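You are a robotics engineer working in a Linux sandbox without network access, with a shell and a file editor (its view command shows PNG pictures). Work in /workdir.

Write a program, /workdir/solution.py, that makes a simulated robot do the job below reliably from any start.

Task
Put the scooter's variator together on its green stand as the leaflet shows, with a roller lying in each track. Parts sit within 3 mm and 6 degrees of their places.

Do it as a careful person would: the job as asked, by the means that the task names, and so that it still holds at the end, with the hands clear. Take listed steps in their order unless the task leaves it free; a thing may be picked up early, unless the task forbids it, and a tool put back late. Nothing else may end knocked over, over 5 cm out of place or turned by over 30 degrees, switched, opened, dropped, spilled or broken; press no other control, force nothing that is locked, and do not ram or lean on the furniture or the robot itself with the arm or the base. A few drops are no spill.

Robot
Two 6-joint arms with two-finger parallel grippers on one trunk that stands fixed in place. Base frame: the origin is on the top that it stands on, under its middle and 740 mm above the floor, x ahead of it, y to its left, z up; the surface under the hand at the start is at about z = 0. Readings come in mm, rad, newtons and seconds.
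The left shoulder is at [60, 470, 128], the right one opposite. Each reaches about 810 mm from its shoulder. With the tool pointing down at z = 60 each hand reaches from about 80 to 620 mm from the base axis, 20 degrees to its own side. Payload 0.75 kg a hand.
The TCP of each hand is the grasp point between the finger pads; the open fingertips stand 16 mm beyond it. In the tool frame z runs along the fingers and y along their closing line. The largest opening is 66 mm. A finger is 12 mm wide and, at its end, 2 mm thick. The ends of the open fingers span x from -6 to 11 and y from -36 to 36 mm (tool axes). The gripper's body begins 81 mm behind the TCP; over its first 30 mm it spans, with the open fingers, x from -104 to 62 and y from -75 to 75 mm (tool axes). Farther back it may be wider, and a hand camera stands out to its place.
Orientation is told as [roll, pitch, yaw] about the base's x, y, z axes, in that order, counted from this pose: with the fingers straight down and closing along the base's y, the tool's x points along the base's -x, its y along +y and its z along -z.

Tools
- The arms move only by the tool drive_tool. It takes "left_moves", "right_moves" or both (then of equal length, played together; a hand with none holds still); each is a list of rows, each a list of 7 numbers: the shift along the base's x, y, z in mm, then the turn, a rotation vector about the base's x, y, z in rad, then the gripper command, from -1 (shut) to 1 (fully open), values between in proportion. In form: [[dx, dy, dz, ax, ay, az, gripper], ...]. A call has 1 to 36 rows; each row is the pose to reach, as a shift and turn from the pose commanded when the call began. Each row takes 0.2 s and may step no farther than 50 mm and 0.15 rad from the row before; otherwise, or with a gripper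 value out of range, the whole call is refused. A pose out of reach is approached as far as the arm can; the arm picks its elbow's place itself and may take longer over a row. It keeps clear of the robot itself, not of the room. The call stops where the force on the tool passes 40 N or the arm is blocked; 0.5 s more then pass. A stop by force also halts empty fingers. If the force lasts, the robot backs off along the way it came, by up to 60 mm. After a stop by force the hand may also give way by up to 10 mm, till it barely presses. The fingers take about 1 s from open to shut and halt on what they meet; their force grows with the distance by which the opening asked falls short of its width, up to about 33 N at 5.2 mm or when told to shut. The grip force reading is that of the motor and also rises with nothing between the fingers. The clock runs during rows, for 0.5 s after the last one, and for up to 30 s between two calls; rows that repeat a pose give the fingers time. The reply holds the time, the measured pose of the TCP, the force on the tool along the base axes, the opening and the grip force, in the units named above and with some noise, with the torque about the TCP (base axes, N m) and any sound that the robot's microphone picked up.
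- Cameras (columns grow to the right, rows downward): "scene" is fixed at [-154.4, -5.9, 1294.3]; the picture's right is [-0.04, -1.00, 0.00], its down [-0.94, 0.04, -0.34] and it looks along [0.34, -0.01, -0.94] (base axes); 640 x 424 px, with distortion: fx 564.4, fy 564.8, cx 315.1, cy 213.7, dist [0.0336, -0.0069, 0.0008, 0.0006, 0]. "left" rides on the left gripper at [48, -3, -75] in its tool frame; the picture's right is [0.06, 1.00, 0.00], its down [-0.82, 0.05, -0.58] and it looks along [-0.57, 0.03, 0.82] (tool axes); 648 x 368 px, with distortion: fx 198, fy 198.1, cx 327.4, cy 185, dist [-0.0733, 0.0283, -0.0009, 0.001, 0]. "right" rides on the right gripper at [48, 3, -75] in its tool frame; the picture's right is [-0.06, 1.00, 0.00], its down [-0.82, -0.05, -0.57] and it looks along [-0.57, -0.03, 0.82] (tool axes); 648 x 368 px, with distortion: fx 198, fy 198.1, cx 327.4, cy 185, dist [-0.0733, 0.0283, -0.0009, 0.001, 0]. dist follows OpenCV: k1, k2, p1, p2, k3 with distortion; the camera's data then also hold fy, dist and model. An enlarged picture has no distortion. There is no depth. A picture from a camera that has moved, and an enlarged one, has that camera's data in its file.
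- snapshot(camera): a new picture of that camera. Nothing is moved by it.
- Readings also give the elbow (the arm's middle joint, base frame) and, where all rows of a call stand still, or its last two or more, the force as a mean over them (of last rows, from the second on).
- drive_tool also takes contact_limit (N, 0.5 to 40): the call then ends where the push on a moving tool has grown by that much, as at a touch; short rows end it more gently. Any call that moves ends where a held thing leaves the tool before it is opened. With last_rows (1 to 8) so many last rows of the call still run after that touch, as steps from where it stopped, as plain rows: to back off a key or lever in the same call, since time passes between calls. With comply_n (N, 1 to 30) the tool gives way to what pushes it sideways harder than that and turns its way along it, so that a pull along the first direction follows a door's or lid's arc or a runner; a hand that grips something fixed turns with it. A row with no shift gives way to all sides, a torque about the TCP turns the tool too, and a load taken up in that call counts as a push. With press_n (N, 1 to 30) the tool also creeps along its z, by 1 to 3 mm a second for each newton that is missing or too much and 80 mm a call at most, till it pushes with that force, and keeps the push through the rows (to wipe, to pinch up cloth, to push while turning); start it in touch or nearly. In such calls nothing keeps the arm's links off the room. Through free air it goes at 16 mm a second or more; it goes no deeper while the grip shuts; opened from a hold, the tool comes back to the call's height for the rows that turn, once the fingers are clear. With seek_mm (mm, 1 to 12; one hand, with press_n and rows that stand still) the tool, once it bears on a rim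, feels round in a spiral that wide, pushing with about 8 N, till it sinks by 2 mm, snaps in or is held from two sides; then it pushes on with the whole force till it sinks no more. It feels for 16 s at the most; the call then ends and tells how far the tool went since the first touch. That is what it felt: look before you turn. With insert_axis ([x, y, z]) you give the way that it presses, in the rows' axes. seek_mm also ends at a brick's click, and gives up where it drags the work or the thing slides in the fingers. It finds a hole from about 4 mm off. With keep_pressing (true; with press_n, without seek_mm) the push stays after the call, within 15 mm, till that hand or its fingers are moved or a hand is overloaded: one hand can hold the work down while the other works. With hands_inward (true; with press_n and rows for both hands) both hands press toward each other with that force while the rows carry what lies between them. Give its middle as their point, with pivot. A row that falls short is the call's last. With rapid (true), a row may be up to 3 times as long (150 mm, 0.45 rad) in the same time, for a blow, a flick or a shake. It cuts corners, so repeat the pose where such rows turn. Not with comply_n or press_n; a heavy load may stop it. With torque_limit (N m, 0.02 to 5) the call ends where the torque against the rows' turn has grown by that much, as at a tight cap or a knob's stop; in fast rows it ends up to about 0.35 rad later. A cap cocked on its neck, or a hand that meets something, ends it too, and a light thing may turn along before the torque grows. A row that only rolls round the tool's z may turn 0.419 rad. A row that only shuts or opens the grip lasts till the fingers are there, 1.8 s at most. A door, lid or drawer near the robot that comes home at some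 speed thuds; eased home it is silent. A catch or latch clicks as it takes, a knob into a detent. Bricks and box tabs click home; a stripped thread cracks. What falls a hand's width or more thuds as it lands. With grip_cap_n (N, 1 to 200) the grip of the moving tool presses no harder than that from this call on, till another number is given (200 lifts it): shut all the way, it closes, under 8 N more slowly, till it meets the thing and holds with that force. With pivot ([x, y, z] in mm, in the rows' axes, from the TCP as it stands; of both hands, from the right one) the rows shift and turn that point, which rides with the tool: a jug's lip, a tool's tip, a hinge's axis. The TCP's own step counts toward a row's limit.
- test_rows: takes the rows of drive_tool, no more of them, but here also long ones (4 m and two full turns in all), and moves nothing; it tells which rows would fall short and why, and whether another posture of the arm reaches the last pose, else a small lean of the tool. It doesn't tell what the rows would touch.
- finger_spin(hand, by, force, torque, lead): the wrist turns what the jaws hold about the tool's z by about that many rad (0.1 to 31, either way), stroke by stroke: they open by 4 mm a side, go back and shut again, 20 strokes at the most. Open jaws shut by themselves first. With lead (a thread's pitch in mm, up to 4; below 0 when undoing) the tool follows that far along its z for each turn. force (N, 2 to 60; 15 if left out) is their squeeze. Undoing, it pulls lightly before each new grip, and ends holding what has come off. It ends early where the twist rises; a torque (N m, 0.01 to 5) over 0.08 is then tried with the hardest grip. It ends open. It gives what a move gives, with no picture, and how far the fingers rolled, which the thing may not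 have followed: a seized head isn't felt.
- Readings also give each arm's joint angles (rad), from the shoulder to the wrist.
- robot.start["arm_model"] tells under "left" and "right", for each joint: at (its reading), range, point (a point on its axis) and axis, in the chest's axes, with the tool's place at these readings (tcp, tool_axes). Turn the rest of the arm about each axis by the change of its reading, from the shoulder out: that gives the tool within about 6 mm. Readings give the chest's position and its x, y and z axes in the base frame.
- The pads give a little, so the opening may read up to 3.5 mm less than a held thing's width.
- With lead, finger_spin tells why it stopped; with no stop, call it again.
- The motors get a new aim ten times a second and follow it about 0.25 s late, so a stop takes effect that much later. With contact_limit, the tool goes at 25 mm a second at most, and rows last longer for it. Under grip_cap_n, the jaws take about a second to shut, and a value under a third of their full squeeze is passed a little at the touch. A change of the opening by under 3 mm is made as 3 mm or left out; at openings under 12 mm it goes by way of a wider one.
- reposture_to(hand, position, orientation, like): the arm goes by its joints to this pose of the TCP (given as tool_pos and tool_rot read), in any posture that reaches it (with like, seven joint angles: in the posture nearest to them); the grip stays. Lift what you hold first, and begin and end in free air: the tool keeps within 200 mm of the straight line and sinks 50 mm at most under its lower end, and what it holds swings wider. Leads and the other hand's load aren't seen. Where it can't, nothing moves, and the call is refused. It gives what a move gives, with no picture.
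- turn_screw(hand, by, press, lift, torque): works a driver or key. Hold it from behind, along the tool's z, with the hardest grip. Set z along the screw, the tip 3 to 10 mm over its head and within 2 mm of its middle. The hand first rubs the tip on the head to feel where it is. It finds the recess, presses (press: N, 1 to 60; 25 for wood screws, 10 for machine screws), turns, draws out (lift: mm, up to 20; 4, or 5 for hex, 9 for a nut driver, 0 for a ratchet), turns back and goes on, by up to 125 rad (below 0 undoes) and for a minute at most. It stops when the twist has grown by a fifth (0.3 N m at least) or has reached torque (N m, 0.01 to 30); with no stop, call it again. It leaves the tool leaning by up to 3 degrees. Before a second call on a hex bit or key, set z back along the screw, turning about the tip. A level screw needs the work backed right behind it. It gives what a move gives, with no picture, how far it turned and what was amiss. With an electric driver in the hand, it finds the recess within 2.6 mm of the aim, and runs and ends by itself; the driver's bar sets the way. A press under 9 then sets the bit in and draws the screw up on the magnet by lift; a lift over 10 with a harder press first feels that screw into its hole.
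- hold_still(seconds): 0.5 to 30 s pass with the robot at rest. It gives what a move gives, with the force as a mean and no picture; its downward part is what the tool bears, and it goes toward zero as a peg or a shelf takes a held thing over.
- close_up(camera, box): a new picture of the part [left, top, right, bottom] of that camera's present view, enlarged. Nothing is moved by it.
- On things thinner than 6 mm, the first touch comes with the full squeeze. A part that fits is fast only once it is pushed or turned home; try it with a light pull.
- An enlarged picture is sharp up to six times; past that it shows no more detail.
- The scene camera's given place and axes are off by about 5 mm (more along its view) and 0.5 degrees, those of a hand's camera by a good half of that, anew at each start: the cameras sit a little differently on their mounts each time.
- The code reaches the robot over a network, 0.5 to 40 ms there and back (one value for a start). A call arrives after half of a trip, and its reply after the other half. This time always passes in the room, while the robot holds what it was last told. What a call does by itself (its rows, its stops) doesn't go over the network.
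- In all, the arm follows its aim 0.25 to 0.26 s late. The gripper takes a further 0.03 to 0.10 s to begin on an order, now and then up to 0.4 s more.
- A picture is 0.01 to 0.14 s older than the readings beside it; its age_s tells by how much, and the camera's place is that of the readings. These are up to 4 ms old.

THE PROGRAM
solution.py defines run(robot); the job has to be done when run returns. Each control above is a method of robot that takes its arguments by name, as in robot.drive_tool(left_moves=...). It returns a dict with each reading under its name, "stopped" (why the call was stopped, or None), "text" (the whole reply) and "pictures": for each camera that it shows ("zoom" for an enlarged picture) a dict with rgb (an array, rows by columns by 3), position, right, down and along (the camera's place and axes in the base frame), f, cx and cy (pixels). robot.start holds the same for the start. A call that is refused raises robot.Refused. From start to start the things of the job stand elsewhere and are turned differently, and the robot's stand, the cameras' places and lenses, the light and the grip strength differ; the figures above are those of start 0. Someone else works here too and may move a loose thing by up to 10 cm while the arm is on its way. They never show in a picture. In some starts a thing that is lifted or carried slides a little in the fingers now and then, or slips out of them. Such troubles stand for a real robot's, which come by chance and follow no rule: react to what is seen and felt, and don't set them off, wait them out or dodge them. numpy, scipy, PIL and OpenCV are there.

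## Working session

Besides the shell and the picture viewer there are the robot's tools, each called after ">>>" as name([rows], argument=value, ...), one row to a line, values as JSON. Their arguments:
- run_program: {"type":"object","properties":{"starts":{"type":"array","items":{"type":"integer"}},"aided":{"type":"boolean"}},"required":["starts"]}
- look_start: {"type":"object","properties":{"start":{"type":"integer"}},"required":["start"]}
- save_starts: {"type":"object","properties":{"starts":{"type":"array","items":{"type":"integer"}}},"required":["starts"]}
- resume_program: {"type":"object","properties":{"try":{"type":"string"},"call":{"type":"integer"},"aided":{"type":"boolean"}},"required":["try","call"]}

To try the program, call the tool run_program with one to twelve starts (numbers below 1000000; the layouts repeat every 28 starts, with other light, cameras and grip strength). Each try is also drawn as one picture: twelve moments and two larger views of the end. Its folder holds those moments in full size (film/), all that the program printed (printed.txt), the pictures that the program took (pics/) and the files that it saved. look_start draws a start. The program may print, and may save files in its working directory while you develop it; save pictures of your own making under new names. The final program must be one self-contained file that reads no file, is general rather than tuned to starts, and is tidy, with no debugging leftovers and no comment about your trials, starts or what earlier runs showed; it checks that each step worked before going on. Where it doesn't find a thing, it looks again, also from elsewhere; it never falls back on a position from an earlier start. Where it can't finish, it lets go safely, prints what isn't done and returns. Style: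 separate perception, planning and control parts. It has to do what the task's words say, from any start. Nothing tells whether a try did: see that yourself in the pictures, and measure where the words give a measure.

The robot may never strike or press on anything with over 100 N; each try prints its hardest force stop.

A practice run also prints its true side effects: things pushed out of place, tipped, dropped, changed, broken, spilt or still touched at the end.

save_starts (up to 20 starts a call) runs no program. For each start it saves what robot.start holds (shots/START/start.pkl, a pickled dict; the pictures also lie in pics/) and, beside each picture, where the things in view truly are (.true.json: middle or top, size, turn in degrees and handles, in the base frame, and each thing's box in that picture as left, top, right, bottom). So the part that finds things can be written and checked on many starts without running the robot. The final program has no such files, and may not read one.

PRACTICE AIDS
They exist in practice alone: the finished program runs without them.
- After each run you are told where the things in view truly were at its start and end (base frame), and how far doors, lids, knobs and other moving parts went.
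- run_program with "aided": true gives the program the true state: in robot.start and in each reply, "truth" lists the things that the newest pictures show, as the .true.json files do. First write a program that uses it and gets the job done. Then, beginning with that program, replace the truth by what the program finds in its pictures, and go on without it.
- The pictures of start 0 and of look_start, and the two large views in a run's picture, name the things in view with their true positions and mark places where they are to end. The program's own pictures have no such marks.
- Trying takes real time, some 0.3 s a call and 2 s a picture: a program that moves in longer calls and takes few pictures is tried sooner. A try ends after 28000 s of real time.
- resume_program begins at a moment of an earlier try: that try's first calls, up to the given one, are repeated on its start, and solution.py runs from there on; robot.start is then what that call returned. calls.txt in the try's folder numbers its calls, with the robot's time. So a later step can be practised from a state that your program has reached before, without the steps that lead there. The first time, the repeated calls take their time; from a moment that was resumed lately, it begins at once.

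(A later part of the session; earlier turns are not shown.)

>>> run_program(starts=[334,335,336,337,338,339,340,341,342,343,344,345])

```text
start 334: the program ran to its end; ended at 607 s after 419 calls; force stops 0; side effects: none; picture: runs/064_start334/film.png
truly, at the start (base frame, mm): pulley boss middle [155.0, -168.0, 19.0], turned -52.0 degrees; roller weight middle [303.0, -232.0, 18.0], turned 28.0 degrees; roller weight middle [179.0, -138.0, 7.0], turned 49.0 degrees; roller weight middle [223.0, 158.0, 18.0], turned 103.0 degrees; roller weight middle [210.0, 51.0, 18.0], turned 48.0 degrees; roller weight middle [312.0, -3.0, 20.0], turned 30.0 degrees; roller weight middle [251.0, 189.0, 9.0], turned 176.0 degrees; slide piece middle [422.0, -141.0, 17.0], turned -107.0 degrees; slide piece middle [473.0, 159.0, 17.0], turned -171.0 degrees; slide piece middle [415.0, 124.0, 17.0], turned 167.0 degrees; ramp plate middle [310.0, -345.0, 23.0], turned -90.0 degrees; thrust collar middle [430.0, -308.0, 13.0], turned 70.0 degrees; variator pulley middle [325.0, -130.0, 47.0], turned -90.0 degrees; variator job board middle [340.0, -130.0, 15.0], turned -90.0 degrees; leaflet middle [615.0, -142.0, 133.0], turned -93.0 degrees
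truly, at the end (base frame, mm): pulley boss middle [325.0, -130.0, 44.0], turned -57.0 degrees; roller weight middle [350.0, -130.0, 54.0], turned 0.0 degrees; roller weight middle [337.0, -108.0, 54.0], turned 60.0 degrees; roller weight middle [313.0, -151.0, 54.0], turned 60.0 degrees; roller weight middle [300.0, -130.0, 54.0], turned 1.0 degrees; roller weight middle [313.0, -108.0, 54.0], turned 121.0 degrees; roller weight middle [338.0, -151.0, 54.0], turned 120.0 degrees; slide piece middle [356.0, -112.0, 62.0], turned 30.0 degrees; slide piece middle [325.0, -165.0, 62.0], turned -90.0 degrees; slide piece middle [295.0, -112.0, 62.0], turned 150.0 degrees; ramp plate middle [325.0, -130.0, 69.0], turned -90.0 degrees; thrust collar middle [325.0, -130.0, 78.0], turned 95.0 degrees; yellow cloth middle [304.0, -627.0, 20.0], its own corners [[372.0, -530.0, 1.0], [299.0, -591.0, 1.0], [166.0, -629.0, 1.0], [406.0, -703.0, 1.0]], 32% lying open; variator pulley middle [325.0, -130.0, 47.0], turned -90.0 degrees; variator job board middle [340.0, -130.0, 15.0], turned -90.0 degrees; leaflet middle [615.0, -142.0, 133.0], turned -93.0 degrees
Setback: the right arm was stopped: stopped in row 3 (right hand): the held thing left the tool; the commanded pose is now the measured one
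The variator is put together.

start 335: the program ran to its end; ended at 709 s after 464 calls; force stops 0; side effects: none; picture: runs/064_start335/film.png
truly, at the start (base frame, mm): pulley boss middle [119.0, -300.0, 10.0], turned 91.0 degrees; roller weight middle [142.0, 72.0, 9.0], turned 16.0 degrees; roller weight middle [61.0, 60.0, 9.0], turned -80.0 degrees; roller weight middle [200.0, 175.0, 18.0], turned -90.0 degrees; roller weight middle [128.0, -101.0, 9.0], turned 24.0 degrees; roller weight middle [159.0, -68.0, 18.0], turned -27.0 degrees; roller weight middle [133.0, 179.0, 7.0], turned -111.0 degrees; slide piece middle [425.0, -218.0, 17.0], turned 33.0 degrees; slide piece middle [353.0, 311.0, 8.0], turned 84.0 degrees; slide piece middle [450.0, 134.0, 6.0], turned 79.0 degrees; ramp plate middle [260.0, -295.0, 23.0], turned -90.0 degrees; thrust collar middle [377.0, -79.0, 13.0], turned 138.0 degrees; variator pulley middle [275.0, -80.0, 47.0], turned -90.0 degrees; variator job board middle [290.0, -80.0, 15.0], turned -90.0 degrees; leaflet middle [558.0, -91.0, 133.0], turned -87.0 degrees
truly, at the end (base frame, mm): pulley boss middle [275.0, -80.0, 44.0], turned -115.0 degrees; roller weight middle [250.0, -80.0, 54.0], turned 0.0 degrees; roller weight middle [263.0, -59.0, 54.0], turned -60.0 degrees; roller weight middle [287.0, -100.0, 54.0], turned -60.0 degrees; roller weight middle [300.0, -80.0, 54.0], turned 0.0 degrees; roller weight middle [287.0, -59.0, 54.0], turned 60.0 degrees; roller weight middle [263.0, -100.0, 54.0], turned -120.0 degrees; slide piece middle [306.0, -62.0, 62.0], turned 30.0 degrees; slide piece middle [275.0, -115.0, 62.0], turned -90.0 degrees; slide piece middle [244.0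, -62.0, 62.0], turned 150.0 degrees; ramp plate middle [275.0, -80.0, 69.0], turned -90.0 degrees; thrust collar middle [275.0, -80.0, 78.0], turned 145.0 degrees; yellow cloth middle [254.0, -577.0, 20.0], its own corners [[322.0, -480.0, 1.0], [249.0, -541.0, 1.0], [116.0, -579.0, 1.0], [356.0, -653.0, 1.0]], 32% lying open; variator pulley middle [275.0, -80.0, 47.0], turned -90.0 degrees; variator job board middle [290.0, -80.0, 15.0], turned -90.0 degrees; leaflet middle [558.0, -91.0, 133.0], turned -87.0 degrees
Setback: a boss is not where it was
The variator is put together.

start 336: the program ran to its end; ended at 717 s after 470 calls; force stops 0; side effects: none; picture: runs/064_start336/film.png
truly, at the start (base frame, mm): pulley boss middle [300.0, -215.0, 28.0], turned -115.0 degrees; roller weight middle [125.0, -47.0, 9.0], turned -105.0 degrees; roller weight middle [213.0, -59.0, 18.0], turned 28.0 degrees; roller weight middle [228.0, 179.0, 18.0], turned -172.0 degrees; roller weight middle [268.0, 127.0, 18.0], turned 58.0 degrees; roller weight middle [210.0, -126.0, 18.0], turned 79.0 degrees; roller weight middle [331.0, 175.0, 18.0], turned -84.0 degrees; slide piece middle [363.0, 54.0, 17.0], turned -132.0 degrees; slide piece middle [498.0, 144.0, 8.0], turned 158.0 degrees; slide piece middle [460.0, 137.0, 17.0], turned -14.0 degrees; ramp plate middle [310.0, -295.0, 23.0], turned -90.0 degrees; thrust collar middle [453.0, -13.0, 13.0], turned -127.0 degrees; variator pulley middle [325.0, -80.0, 47.0], turned -90.0 degrees; variator job board middle [340.0, -80.0, 15.0], turned -90.0 degrees; leaflet middle [619.0, -114.0, 133.0], turned -92.0 degrees
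truly, at the end (base frame, mm): pulley boss middle [325.0, -80.0, 44.0], turned -122.0 degrees; roller weight middle [337.0, -58.0, 54.0], turned -120.0 degrees; roller weight middle [312.0, -58.0, 54.0], turned 120.0 degrees; roller weight middle [300.0, -80.0, 54.0], turned 180.0 degrees; roller weight middle [337.0, -101.0, 54.0], turned 120.0 degrees; roller weight middle [349.0, -80.0, 54.0], turned 0.0 degrees; roller weight middle [312.0, -102.0, 54.0], turned -120.0 degrees; slide piece middle [356.0, -62.0, 62.0], turned 30.0 degrees; slide piece middle [325.0, -115.0, 62.0], turned -90.0 degrees; slide piece middle [294.0, -62.0, 62.0], turned 150.0 degrees; ramp plate middle [325.0, -79.0, 69.0], turned -90.0 degrees; thrust collar middle [325.0, -80.0, 78.0], turned -126.0 degrees; yellow cloth middle [304.0, -578.0, 20.0], its own corners [[371.0, -480.0, 1.0], [299.0, -541.0, 1.0], [166.0, -579.0, 1.0], [406.0, -653.0, 1.0]], 32% lying open; variator pulley middle [325.0, -80.0, 47.0], turned -90.0 degrees; variator job board middle [340.0, -80.0, 15.0], turned -90.0 degrees
Setback: a roller is not where it was
The variator is put together.

start 337: the program ran to its end; ended at 524 s after 375 calls; force stops 0; side effects: none; picture: runs/064_start337/film.png
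truly, at the start (base frame, mm): pulley boss middle [136.0, -41.0, 19.0], turned -134.0 degrees; roller weight middle [308.0, -76.0, 18.0], turned -45.0 degrees; roller weight middle [122.0, 36.0, 9.0], turned -18.0 degrees; roller weight middle [331.0, 91.0, 18.0], turned 0.0 degrees; roller weight middle [102.0, -85.0, 9.0], turned -157.0 degrees; roller weight middle [290.0, 68.0, 18.0], turned -34.0 degrees; slide piece middle [342.0, -4.0, 17.0], turned 112.0 degrees; slide piece middle [426.0, 105.0, 17.0], turned -126.0 degrees; slide piece middle [458.0, 44.0, 17.0], turned -104.0 degrees; ramp plate middle [310.0, -395.0, 23.0], turned -90.0 degrees; thrust collar middle [464.0, -75.0, 13.0], turned 69.0 degrees; variator pulley middle [325.0, -180.0, 47.0], turned -90.0 degrees; variator job board middle [340.0, -180.0, 15.0], turned -90.0 degrees; leaflet middle [603.0, -186.0, 133.0], turned -91.0 degrees
truly, at the end (base frame, mm): roller weight middle [313.0, -158.0, 54.0], turned -60.0 degrees; roller weight middle [338.0, -202.0, 54.0], turned -60.0 degrees; roller weight middle [313.0, -201.0, 54.0], turned -120.0 degrees; slide piece middle [356.0, -162.0, 62.0], turned 30.0 degrees; slide piece middle [325.0, -215.0, 62.0], turned -90.0 degrees; slide piece middle [294.0, -162.0, 62.0], turned 150.0 degrees; ramp plate middle [325.0, -180.0, 69.0], turned -90.0 degrees; thrust collar middle [325.0, -180.0, 78.0], turned 68.0 degrees; variator pulley middle [325.0, -180.0, 47.0], turned -90.0 degrees; variator job board middle [340.0, -180.0, 15.0], turned -90.0 degrees; yellow cloth middle [304.0, -678.0, 20.0], its own corners [[371.0, -580.0, 1.0], [299.0, -641.0, 1.0], [166.0, -679.0, 1.0], [406.0, -753.0, 1.0]], 32% lying open; leaflet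 middle [603.0, -186.0, 133.0], turned -91.0 degrees
The variator is put together.

start 338: the program ran to its end; ended at 567 s after 391 calls; force stops 0; side effects: none; picture: runs/064_start338/film.png
truly, at the start (base frame, mm): pulley boss middle [247.0, -225.0, 28.0], turned 72.0 degrees; roller weight middle [71.0, 18.0, 9.0], turned 20.0 degrees; roller weight middle [105.0, -125.0, 9.0], turned 68.0 degrees; roller weight middle [225.0, 183.0, 18.0], turned -136.0 degrees; roller weight middle [106.0, 147.0, 9.0], turned 124.0 degrees; roller weight middle [84.0, -68.0, 9.0], turned 67.0 degrees; roller weight middle [188.0, 205.0, 18.0], turned 95.0 degrees; slide piece middle [293.0, 40.0, 17.0], turned 75.0 degrees; slide piece middle [319.0, 135.0, 17.0], turned 61.0 degrees; slide piece middle [413.0, 98.0, 17.0], turned 121.0 degrees; ramp plate middle [260.0, -295.0, 23.0], turned -90.0 degrees; thrust collar middle [385.0, 39.0, 13.0], turned -3.0 degrees; variator pulley middle [275.0, -80.0, 47.0], turned -90.0 degrees; variator job board middle [290.0, -80.0, 15.0], turned -90.0 degrees; leaflet middle [566.0, -54.0, 133.0], turned -91.0 degrees
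truly, at the end (base frame, mm): pulley boss middle [275.0, -80.0, 44.0], turned 77.0 degrees; roller weight middle [263.0, -58.0, 54.0], turned 120.0 degrees; roller weight middle [262.0, -101.0, 54.0], turned -120.0 degrees; roller weight middle [288.0, -102.0, 54.0], turned 120.0 degrees; slide piece middle [305.0, -62.0, 62.0], turned 30.0 degrees; slide piece middle [245.0, -62.0, 62.0], turned 150.0 degrees; slide piece middle [275.0, -115.0, 62.0], turned -90.0 degrees; ramp plate middle [275.0, -80.0, 69.0], turned -90.0 degrees; thrust collar middle [275.0, -80.0, 78.0], turned -32.0 degrees; yellow cloth middle [254.0, -577.0, 20.0], its own corners [[322.0, -480.0, 1.0], [249.0, -541.0, 1.0], [116.0, -579.0, 1.0], [356.0, -653.0, 1.0]], 32% lying open; variator pulley middle [275.0, -80.0, 47.0], turned -90.0 degrees; variator job board middle [290.0, -80.0, 15.0], turned -90.0 degrees
The variator is put together.

start 339: the program ran to its end; ended at 558 s after 398 calls; force stops 0; side effects: none; picture: runs/064_start339/film.png
truly, at the start (base frame, mm): pulley boss middle [149.0, -111.0, 19.0], turned -71.0 degrees; roller weight middle [282.0, -313.0, 18.0], turned 131.0 degrees; roller weight middle [190.0, -1.0, 9.0], turned -121.0 degrees; roller weight middle [284.0, 82.0, 18.0], turned -153.0 degrees; roller weight middle [226.0, -121.0, 18.0], turned -137.0 degrees; roller weight middle [223.0, -228.0, 18.0], turned 148.0 degrees; roller weight middle [207.0, 85.0, 18.0], turned -60.0 degrees; slide piece middle [440.0, -68.0, 17.0], turned -167.0 degrees; slide piece middle [455.0, 84.0, 17.0], turned 25.0 degrees; slide piece middle [362.0, 99.0, 17.0], turned 42.0 degrees; ramp plate middle [310.0, -395.0, 23.0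], turned -90.0 degrees; thrust collar middle [445.0, -103.0, 13.0], turned -6.0 degrees; variator pulley middle [325.0, -180.0, 47.0], turned -90.0 degrees; variator job board middle [340.0, -180.0, 15.0], turned -90.0 degrees; leaflet middle [619.0, -142.0, 133.0], turned -88.0 degrees
truly, at the end (base frame, mm): roller weight middle [350.0, -180.0, 54.0], turned 180.0 degrees; roller weight middle [300.0, -180.0, 54.0], turned 178.0 degrees; roller weight middle [337.0, -201.0, 54.0], turned -60.0 degrees; roller weight middle [312.0, -159.0, 54.0], turned -59.0 degrees; roller weight middle [337.0, -159.0, 54.0], turned -119.0 degrees; roller weight middle [313.0, -202.0, 54.0], turned -122.0 degrees; slide piece middle [356.0, -162.0, 62.0], turned 30.0 degrees; slide piece middle [325.0, -215.0, 62.0], turned -90.0 degrees; slide piece middle [294.0, -163.0, 62.0], turned 150.0 degrees; ramp plate middle [325.0, -180.0, 69.0], turned -91.0 degrees; thrust collar middle [325.0, -180.0, 78.0], turned -5.0 degrees; variator pulley middle [325.0, -180.0, 47.0], turned -90.0 degrees; variator job board middle [340.0, -180.0, 15.0], turned -90.0 degrees; yellow cloth middle [304.0, -678.0, 20.0], its own corners [[371.0, -580.0, 1.0], [299.0, -641.0, 1.0], [166.0, -679.0, 1.0], [406.0, -753.0, 1.0]], 32% lying open; leaflet middle [619.0, -142.0, 133.0], turned -88.0 degrees
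Setback: a roller is not where it was
The variator is put together.

start 340: the program ran to its end; ended at 515 s after 369 calls; force stops 0; side effects: none; picture: runs/064_start340/film.png
truly, at the start (base frame, mm): pulley boss middle [160.0, -240.0, 19.0], turned 133.0 degrees; roller weight middle [217.0, -319.0, 18.0], turned -115.0 degrees; roller weight middle [158.0, 5.0, 9.0], turned 89.0 degrees; roller weight middle [235.0, 107.0, 18.0], turned -48.0 degrees; roller weight middle [155.0, 51.0, 9.0], turned -112.0 degrees; roller weight middle [110.0, -177.0, 9.0], turned -31.0 degrees; roller weight middle [347.0, 97.0, 18.0], turned -168.0 degrees; slide piece middle [436.0, -140.0, 17.0], turned 82.0 degrees; slide piece middle [458.0, 64.0, 17.0], turned 40.0 degrees; slide piece middle [361.0, 70.0, 17.0], turned -16.0 degrees; ramp plate middle [310.0, -395.0, 23.0], turned -90.0 degrees; thrust collar middle [434.0, -365.0, 13.0], turned -117.0 degrees; variator pulley middle [325.0, -180.0, 47.0], turned -90.0 degrees; variator job board middle [340.0, -180.0, 15.0], turned -90.0 degrees; leaflet middle [605.0, -207.0, 133.0], turned -89.0 degrees
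truly, at the end (base frame, mm): pulley boss middle [325.0, -180.0, 44.0], turned 114.0 degrees; roller weight middle [349.0, -181.0, 54.0], turned 180.0 degrees; roller weight middle [312.0, -158.0, 54.0], turned 120.0 degrees; roller weight middle [312.0, -202.0, 54.0], turned -120.0 degrees; roller weight middle [301.0, -180.0, 54.0], turned 0.0 degrees; roller weight middle [337.0, -202.0, 54.0], turned 122.0 degrees; slide piece middle [355.0, -163.0, 62.0], turned 30.0 degrees; slide piece middle [325.0, -215.0, 62.0], turned -90.0 degrees; slide piece middle [294.0, -162.0, 62.0], turned 150.0 degrees; ramp plate middle [325.0, -180.0, 69.0], turned -90.0 degrees; thrust collar middle [325.0, -180.0, 78.0], turned -90.0 degrees; variator pulley middle [325.0, -180.0, 47.0], turned -90.0 degrees; variator job board middle [340.0, -180.0, 15.0], turned -90.0 degrees; yellow cloth middle [304.0, -678.0, 20.0], its own corners [[371.0, -580.0, 1.0], [299.0, -641.0, 1.0], [166.0, -679.0, 1.0], [406.0, -753.0, 1.0]], 32% lying open; leaflet middle [605.0, -207.0, 133.0], turned -89.0 degrees
Setback: a roller is not where it was
The variator is put together.

start 341: the program ran to its end; ended at 595 s after 397 calls; force stops 0; side effects: none; picture: runs/064_start341/film.png
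truly, at the start (base frame, mm): pulley boss middle [207.0, -38.0, 28.0], turned -35.0 degrees; roller weight middle [207.0, -202.0, 18.0], turned 140.0 degrees; roller weight middle [253.0, 37.0, 18.0], turned 136.0 degrees; roller weight middle [355.0, 130.0, 18.0], turned 115.0 degrees; roller weight middle [155.0, -92.0, 9.0], turned -153.0 degrees; roller weight middle [164.0, 17.0, 9.0], turned -146.0 degrees; roller weight middle [173.0, 138.0, 7.0], turned -103.0 degrees; slide piece middle [429.0, -212.0, 17.0], turned 47.0 degrees; slide piece middle [405.0, 96.0, 17.0], turned -104.0 degrees; slide piece middle [358.0, 32.0, 17.0], turned 1.0 degrees; ramp plate middle [310.0, -345.0, 23.0], turned -90.0 degrees; thrust collar middle [420.0, -294.0, 13.0], turned 96.0 degrees; variator pulley middle [325.0, -130.0, 47.0], turned -90.0 degrees; variator job board middle [340.0, -130.0, 15.0], turned -90.0 degrees; leaflet middle [621.0, -134.0, 133.0], turned -87.0 degrees
truly, at the end (base frame, mm): pulley boss middle [325.0, -130.0, 44.0], turned -67.0 degrees; roller weight middle [350.0, -130.0, 54.0], turned -1.0 degrees; roller weight middle [300.0, -131.0, 54.0], turned 0.0 degrees; roller weight middle [337.0, -151.0, 54.0], turned 120.0 degrees; roller weight middle [337.0, -108.0, 54.0], turned -120.0 degrees; roller weight middle [312.0, -109.0, 54.0], turned -62.0 degrees; roller weight middle [312.0, -151.0, 54.0], turned -120.0 degrees; slide piece middle [356.0, -112.0, 62.0], turned 30.0 degrees; slide piece middle [324.0, -166.0, 62.0], turned -90.0 degrees; slide piece middle [294.0, -113.0, 62.0], turned 151.0 degrees; ramp plate middle [325.0, -130.0, 69.0], turned -90.0 degrees; thrust collar middle [325.0, -130.0, 78.0], turned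 128.0 degrees; yellow cloth middle [304.0, -628.0, 20.0], its own corners [[371.0, -530.0, 1.0], [299.0, -591.0, 1.0], [166.0, -629.0, 1.0], [406.0, -703.0, 1.0]], 32% lying open; variator pulley middle [325.0, -130.0, 47.0], turned -90.0 degrees; variator job board middle [340.0, -130.0, 15.0], turned -90.0 degrees; leaflet middle [621.0, -134.0, 133.0], turned -87.0 degrees
The variator is put together.

start 342: the program ran to its end; ended at 579 s after 404 calls; force stops 0; side effects: none; picture: runs/064_start342/film.png
truly, at the start (base frame, mm): pulley boss middle [220.0, -257.0, 28.0], turned -136.0 degrees; roller weight middle [119.0, 11.0, 9.0], turned 92.0 degrees; roller weight middle [216.0, -64.0, 18.0], turned 50.0 degrees; roller weight middle [247.0, 196.0, 18.0], turned 71.0 degrees; roller weight middle [132.0, -152.0, 9.0], turned -113.0 degrees; roller weight middle [269.0, 144.0, 18.0], turned -90.0 degrees; roller weight middle [263.0, 241.0, 9.0], turned -12.0 degrees; slide piece middle [452.0, 26.0, 17.0], turned 17.0 degrees; slide piece middle [467.0, 238.0, 8.0], turned -69.0 degrees; slide piece middle [388.0, 86.0, 17.0], turned -60.0 degrees; ramp plate middle [310.0, -295.0, 23.0], turned -90.0 degrees; thrust collar middle [404.0, -266.0, 13.0], turned 80.0 degrees; variator pulley middle [325.0, -80.0, 47.0], turned -90.0 degrees; variator job board middle [340.0, -80.0, 15.0], turned -90.0 degrees; leaflet middle [608.0, -33.0, 133.0], turned -86.0 degrees
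truly, at the end (base frame, mm): pulley boss middle [325.0, -80.0, 44.0], turned -135.0 degrees; roller weight middle [312.0, -58.0, 54.0], turned 120.0 degrees; roller weight middle [337.0, -58.0, 54.0], turned 60.0 degrees; roller weight middle [313.0, -101.0, 54.0], turned 60.0 degrees; roller weight middle [300.0, -80.0, 54.0], turned -180.0 degrees; roller weight middle [338.0, -102.0, 54.0], turned -60.0 degrees; slide piece middle [355.0, -62.0, 62.0], turned 30.0 degrees; slide piece middle [325.0, -115.0, 62.0], turned -90.0 degrees; slide piece middle [294.0, -62.0, 62.0], turned 151.0 degrees; ramp plate middle [325.0, -80.0, 69.0], turned -90.0 degrees; thrust collar middle [325.0, -80.0, 78.0], turned 108.0 degrees; yellow cloth middle [304.0, -578.0, 20.0], its own corners [[371.0, -480.0, 1.0], [299.0, -541.0, 1.0], [166.0, -579.0, 1.0], [406.0, -653.0, 1.0]], 32% lying open; variator pulley middle [325.0, -80.0, 47.0], turned -90.0 degrees; variator job board middle [340.0, -80.0, 15.0], turned -90.0 degrees
The variator is put together.

start 343: the program ran to its end; ended at 514 s after 383 calls; force stops 0; side effects: none; picture: runs/064_start343/film.png
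truly, at the start (base frame, mm): pulley boss middle [244.0, -49.0, 29.0], turned -20.0 degrees; roller weight middle [186.0, -102.0, 7.0], turned 116.0 degrees; roller weight middle [296.0, 52.0, 18.0], turned 162.0 degrees; roller weight middle [250.0, 75.0, 18.0], turned -90.0 degrees; roller weight middle [164.0, -209.0, 9.0], turned 23.0 degrees; roller weight middle [215.0, -253.0, 18.0], turned 138.0 degrees; roller weight middle [296.0, 93.0, 18.0], turned -90.0 degrees; slide piece middle [450.0, -312.0, 17.0], turned 29.0 degrees; slide piece middle [397.0, -14.0, 17.0], turned 101.0 degrees; slide piece middle [427.0, 110.0, 17.0], turned 171.0 degrees; ramp plate middle [310.0, -395.0, 23.0], turned -90.0 degrees; thrust collar middle [366.0, -290.0, 13.0], turned 2.0 degrees; variator pulley middle [325.0, -180.0, 47.0], turned -90.0 degrees; variator job board middle [340.0, -180.0, 15.0], turned -90.0 degrees; leaflet middle [600.0, -147.0, 133.0], turned -87.0 degrees
truly, at the end (base frame, mm): pulley boss middle [325.0, -180.0, 44.0], turned -24.0 degrees; roller weight middle [313.0, -158.0, 54.0], turned 118.0 degrees; roller weight middle [313.0, -201.0, 54.0], turned -120.0 degrees; roller weight middle [300.0, -180.0, 54.0], turned 180.0 degrees; roller weight middle [350.0, -180.0, 54.0], turned 0.0 degrees; roller weight middle [337.0, -159.0, 54.0], turned -120.0 degrees; roller weight middle [337.0, -201.0, 54.0], turned -60.0 degrees; slide piece middle [355.0, -162.0, 62.0], turned 30.0 degrees; slide piece middle [294.0, -162.0, 62.0], turned 150.0 degrees; slide piece middle [325.0, -215.0, 62.0], turned -90.0 degrees; ramp plate middle [325.0, -180.0, 69.0], turned -90.0 degrees; thrust collar middle [325.0, -180.0, 78.0], turned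 33.0 degrees; variator pulley middle [325.0, -180.0, 47.0], turned -90.0 degrees; variator job board middle [340.0, -180.0, 15.0], turned -90.0 degrees; yellow cloth middle [304.0, -678.0, 20.0], its own corners [[371.0, -580.0, 1.0], [299.0, -641.0, 1.0], [166.0, -679.0, 1.0], [406.0, -753.0, 1.0]], 32% lying open; leaflet middle [600.0, -147.0, 133.0], turned -87.0 degrees
Setback: a roller is not where it was
The variator is put together.

start 344: the program ran to its end; ended at 577 s after 395 calls; force stops 0; side effects: none; picture: runs/064_start344/film.png
truly, at the start (base frame, mm): pulley boss middle [170.0, 24.0, 19.0], turned 159.0 degrees; roller weight middle [75.0, -36.0, 9.0], turned -2.0 degrees; roller weight middle [284.0, 115.0, 18.0], turned -94.0 degrees; roller weight middle [250.0, 175.0, 18.0], turned -90.0 degrees; roller weight middle [150.0, -185.0, 9.0], turned 125.0 degrees; roller weight middle [240.0, 23.0, 18.0], turned -71.0 degrees; roller weight middle [345.0, 172.0, 18.0], turned 120.0 degrees; slide piece middle [458.0, -68.0, 17.0], turned -169.0 degrees; slide piece middle [468.0, 86.0, 17.0], turned 157.0 degrees; slide piece middle [428.0, 106.0, 17.0], turned -83.0 degrees; ramp plate middle [310.0, -295.0, 23.0], turned -90.0 degrees; thrust collar middle [428.0, -206.0, 13.0], turned -176.0 degrees; variator pulley middle [325.0, -80.0, 47.0], turned -90.0 degrees; variator job board middle [340.0, -80.0, 15.0], turned -90.0 degrees; leaflet middle [603.0, -128.0, 133.0], turned -89.0 degrees
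truly, at the end (base frame, mm): roller weight middle [300.0, -80.0, 54.0], turned 180.0 degrees; roller weight middle [312.0, -102.0, 54.0], turned -120.0 degrees; roller weight middle [313.0, -59.0, 54.0], turned -60.0 degrees; roller weight middle [338.0, -102.0, 54.0], turned 120.0 degrees; slide piece middle [356.0, -62.0, 62.0], turned 30.0 degrees; slide piece middle [325.0, -115.0, 62.0], turned -90.0 degrees; slide piece middle [294.0, -62.0, 62.0], turned 150.0 degrees; ramp plate middle [325.0, -80.0, 69.0], turned -90.0 degrees; thrust collar middle [325.0, -80.0, 78.0], turned -144.0 degrees; yellow cloth middle [304.0, -577.0, 20.0], its own corners [[372.0, -480.0, 1.0], [299.0, -541.0, 1.0], [166.0, -579.0, 1.0], [406.0, -653.0, 1.0]], 32% lying open; variator pulley middle [325.0, -80.0, 47.0], turned -90.0 degrees; variator job board middle [340.0, -80.0, 15.0], turned -90.0 degrees; leaflet middle [603.0, -128.0, 133.0], turned -89.0 degrees
The variator is put together.

start 345: the program ran to its end; ended at 706 s after 450 calls; force stops 0; side effects: none; picture: runs/064_start345/film.png
truly, at the start (base frame, mm): pulley boss middle [212.0, -157.0, 28.0], turned 123.0 degrees; roller weight middle [241.0, -238.0, 18.0], turned 166.0 degrees; roller weight middle [286.0, 128.0, 18.0], turned -78.0 degrees; roller weight middle [338.0, 264.0, 9.0], turned 57.0 degrees; roller weight middle [170.0, 17.0, 9.0], turned 174.0 degrees; roller weight middle [167.0, 158.0, 9.0], turned -128.0 degrees; roller weight middle [288.0, 207.0, 18.0], turned 5.0 degrees; slide piece middle [488.0, 67.0, 8.0], turned 83.0 degrees; slide piece middle [397.0, 136.0, 17.0], turned -117.0 degrees; slide piece middle [396.0, 82.0, 17.0],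 turned 14.0 degrees; ramp plate middle [310.0, -295.0, 23.0], turned -90.0 degrees; thrust collar middle [347.0, -210.0, 13.0], turned 18.0 degrees; variator pulley middle [325.0, -80.0, 47.0], turned -90.0 degrees; variator job board middle [340.0, -80.0, 15.0], turned -90.0 degrees; leaflet middle [619.0, -81.0, 133.0], turned -87.0 degrees
truly, at the end (base frame, mm): pulley boss middle [325.0, -80.0, 44.0], turned 111.0 degrees; roller weight middle [350.0, -80.0, 54.0], turned 180.0 degrees; roller weight middle [313.0, -59.0, 54.0], turned -62.0 degrees; roller weight middle [337.0, -102.0, 54.0], turned -57.0 degrees; roller weight middle [337.0, -59.0, 54.0], turned -120.0 degrees; roller weight middle [301.0, -80.0, 54.0], turned 0.0 degrees; roller weight middle [312.0, -102.0, 54.0], turned 59.0 degrees; slide piece middle [295.0, -62.0, 62.0], turned 150.0 degrees; slide piece middle [325.0, -116.0, 62.0], turned -90.0 degrees; slide piece middle [355.0, -63.0, 62.0], turned 30.0 degrees; ramp plate middle [325.0, -80.0, 69.0], turned -90.0 degrees; thrust collar middle [325.0, -80.0, 78.0], turned 17.0 degrees; yellow cloth middle [304.0, -578.0, 20.0], its own corners [[371.0, -480.0, 1.0], [299.0, -541.0, 1.0], [166.0, -579.0, 1.0], [406.0, -653.0, 1.0]], 32% lying open; variator pulley middle [325.0, -80.0, 47.0], turned -90.0 degrees; variator job board middle [340.0, -80.0, 15.0], turned -90.0 degrees
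Setback: a roller is not where it was
The variator is put together.
```

```bash
cd /workdir && cat dev/t_final2.py && cd dev && python t_final2.py 064; cd ..; ls runs/064_start337 | head; cat runs/064_start334/printed.txt
```

```text
# pre-plate view and last view of each try of a clean run
import sys,glob,os,cv2,numpy as np
ims=[]
for d in sorted(glob.glob('/workdir/runs/%s_start*'%sys.argv[1])):
    ns=sorted(int(os.path.basename(p).split('_')[0]) for p in glob.glob(d+'/pics/*_zoom.png'))
    S=set(ns)
    firsts=[n for n in ns if n-1 not in S and all(n+k in S for k in range(11))]
    n=firsts[-1]
    im=cv2.imread(d+'/pics/%03d_zoom.png'%n); h,w=im.shape[:2]; m=min(h,w); im=im[h//2-m//2:h//2+m//2,w//2-m//2:w//2+m//2]
    im=cv2.resize(im,(330,330),interpolation=cv2.INTER_AREA); cv2.putText(im,d.split('start')[1],(4,20),0,.6,(0,255,255),2); ims.append(im)
while len(ims)%4: ims.append(np.zeros_like(ims[0]))
cv2.imwrite('/tmp/a.png',np.vstack([np.hstack(ims[i:i+4]) for i in range(0,len(ims),4)]))
calls.txt
film
film.png
pics
printed.txt
solution.py
Setback: the right arm was stopped: stopped in row 3 (right hand): the held thing left the tool; the commanded pose is now the measured one
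The variator is put together.
```

View /tmp/a.png

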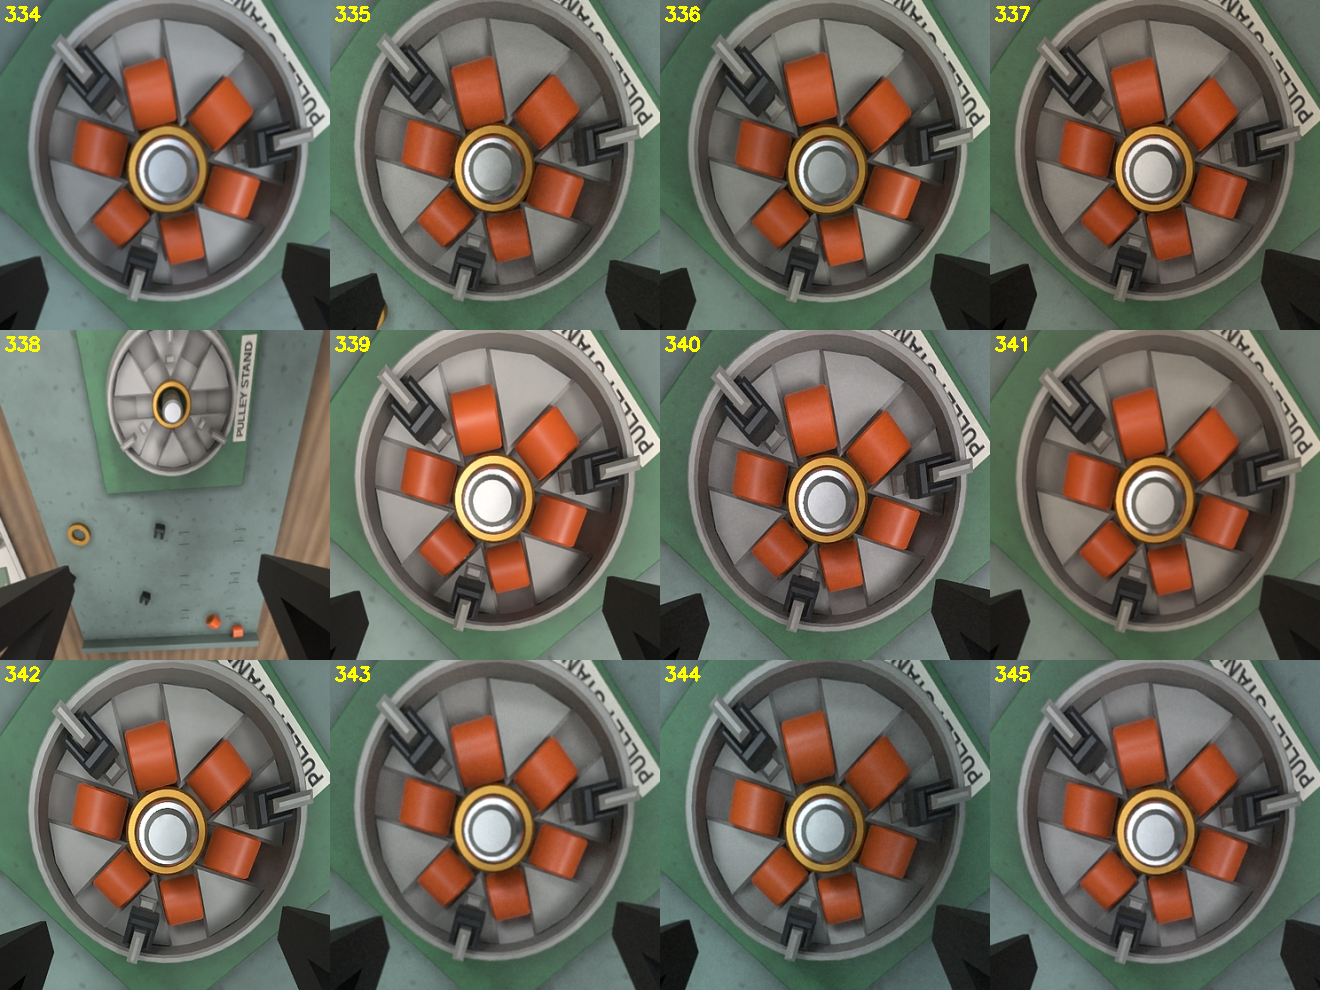

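View /workdir/runs/064_start334/film.png

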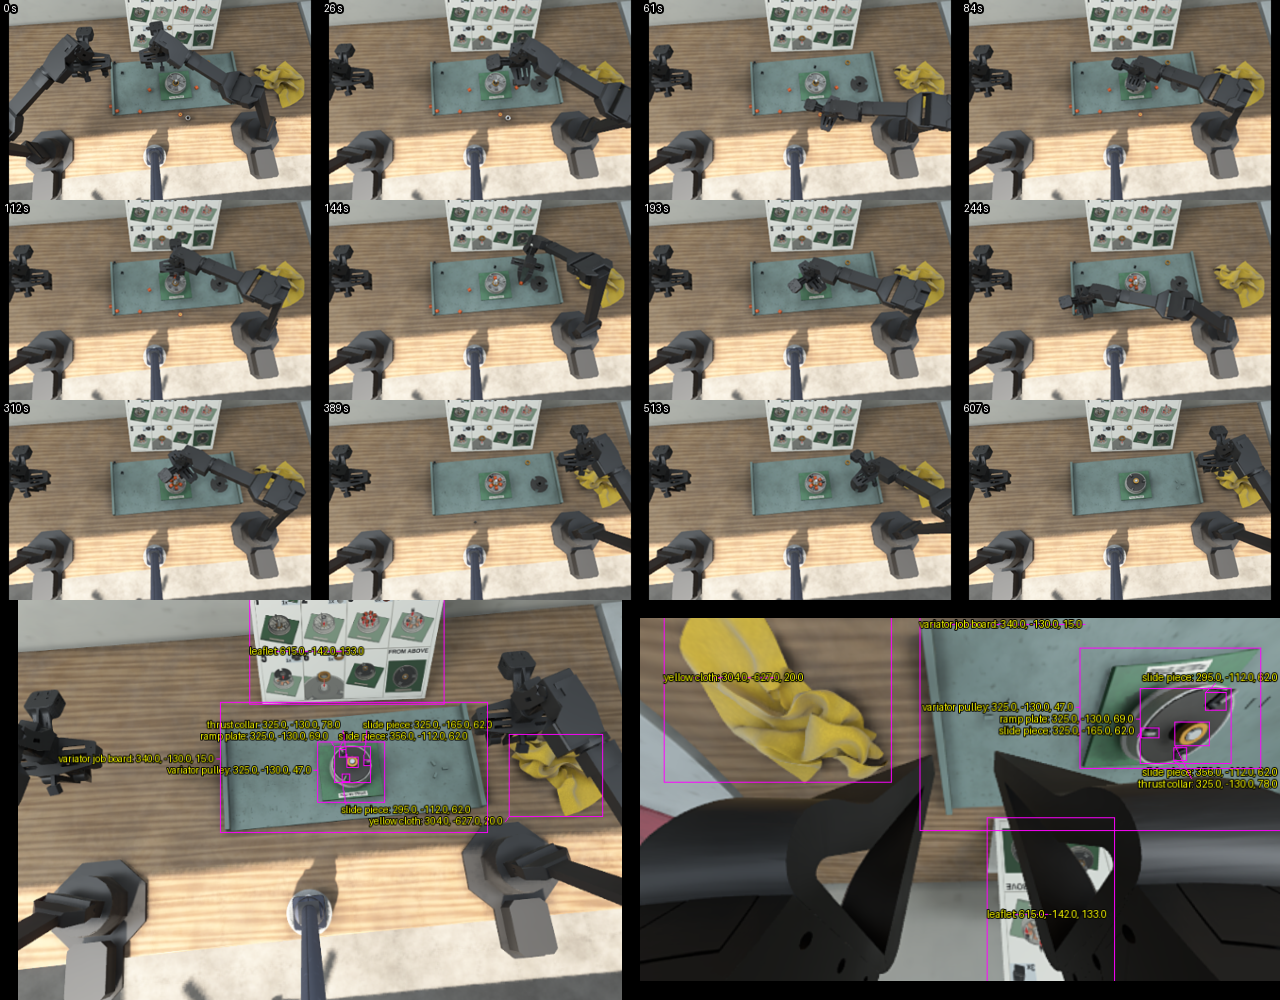

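```bash
cd /workdir && ls runs/064_start338/pics/*_zoom.png | sed 's/.*\///; s/_zoom.png//' | tr '\n' ' '; echo; grep -n -i "left the tool\|stopped\|thud" runs/064_start334/calls.txt | head; sed -n 1,12p runs/064_start334/calls.txt | cut -c1-200; ls runs/064_start338/pics | wc -l
```

```text
006 009 010 014 019 022 023 024 025 026 027 028 029 030 031 032 034 037 038 039 040 041 042 043 044 046 049 050 051 052 053 054 059 060 064 065 068 069 070 075 083 084 086 087 093 096 097 101 109 110 112 113 117 120 121 125 132 133 136 137 140 144 145 148 161 162 164 165 171 174 175 178 187 188 190 191 197 200 201 204 215 216 218 219 222 225 226 230 239 240 242 243 247 250 251 255 261 262 265 266 271 274 275 280 287 294 301 302 304 305 315 318 319 324 330 339 347 348 350 351 356 359 360 364 365 366 367 368 369 370 371 372 373 375 378 383 384 386 387 391 395 396 400 406 414 420 421 423 424 430 433 434 
1 1.5 s reposture_to
2 2.5 s reposture_to
3 6.0 s hold_still
4 6.0 s snapshot
5 6.1 s close_up
6 7.4 s test_rows
7 10.5 s drive_tool
8 10.5 s close_up
9 10.8 s close_up
10 11.0 s test_rows
11 14.3 s drive_tool
12 14.3 s close_up
312
```

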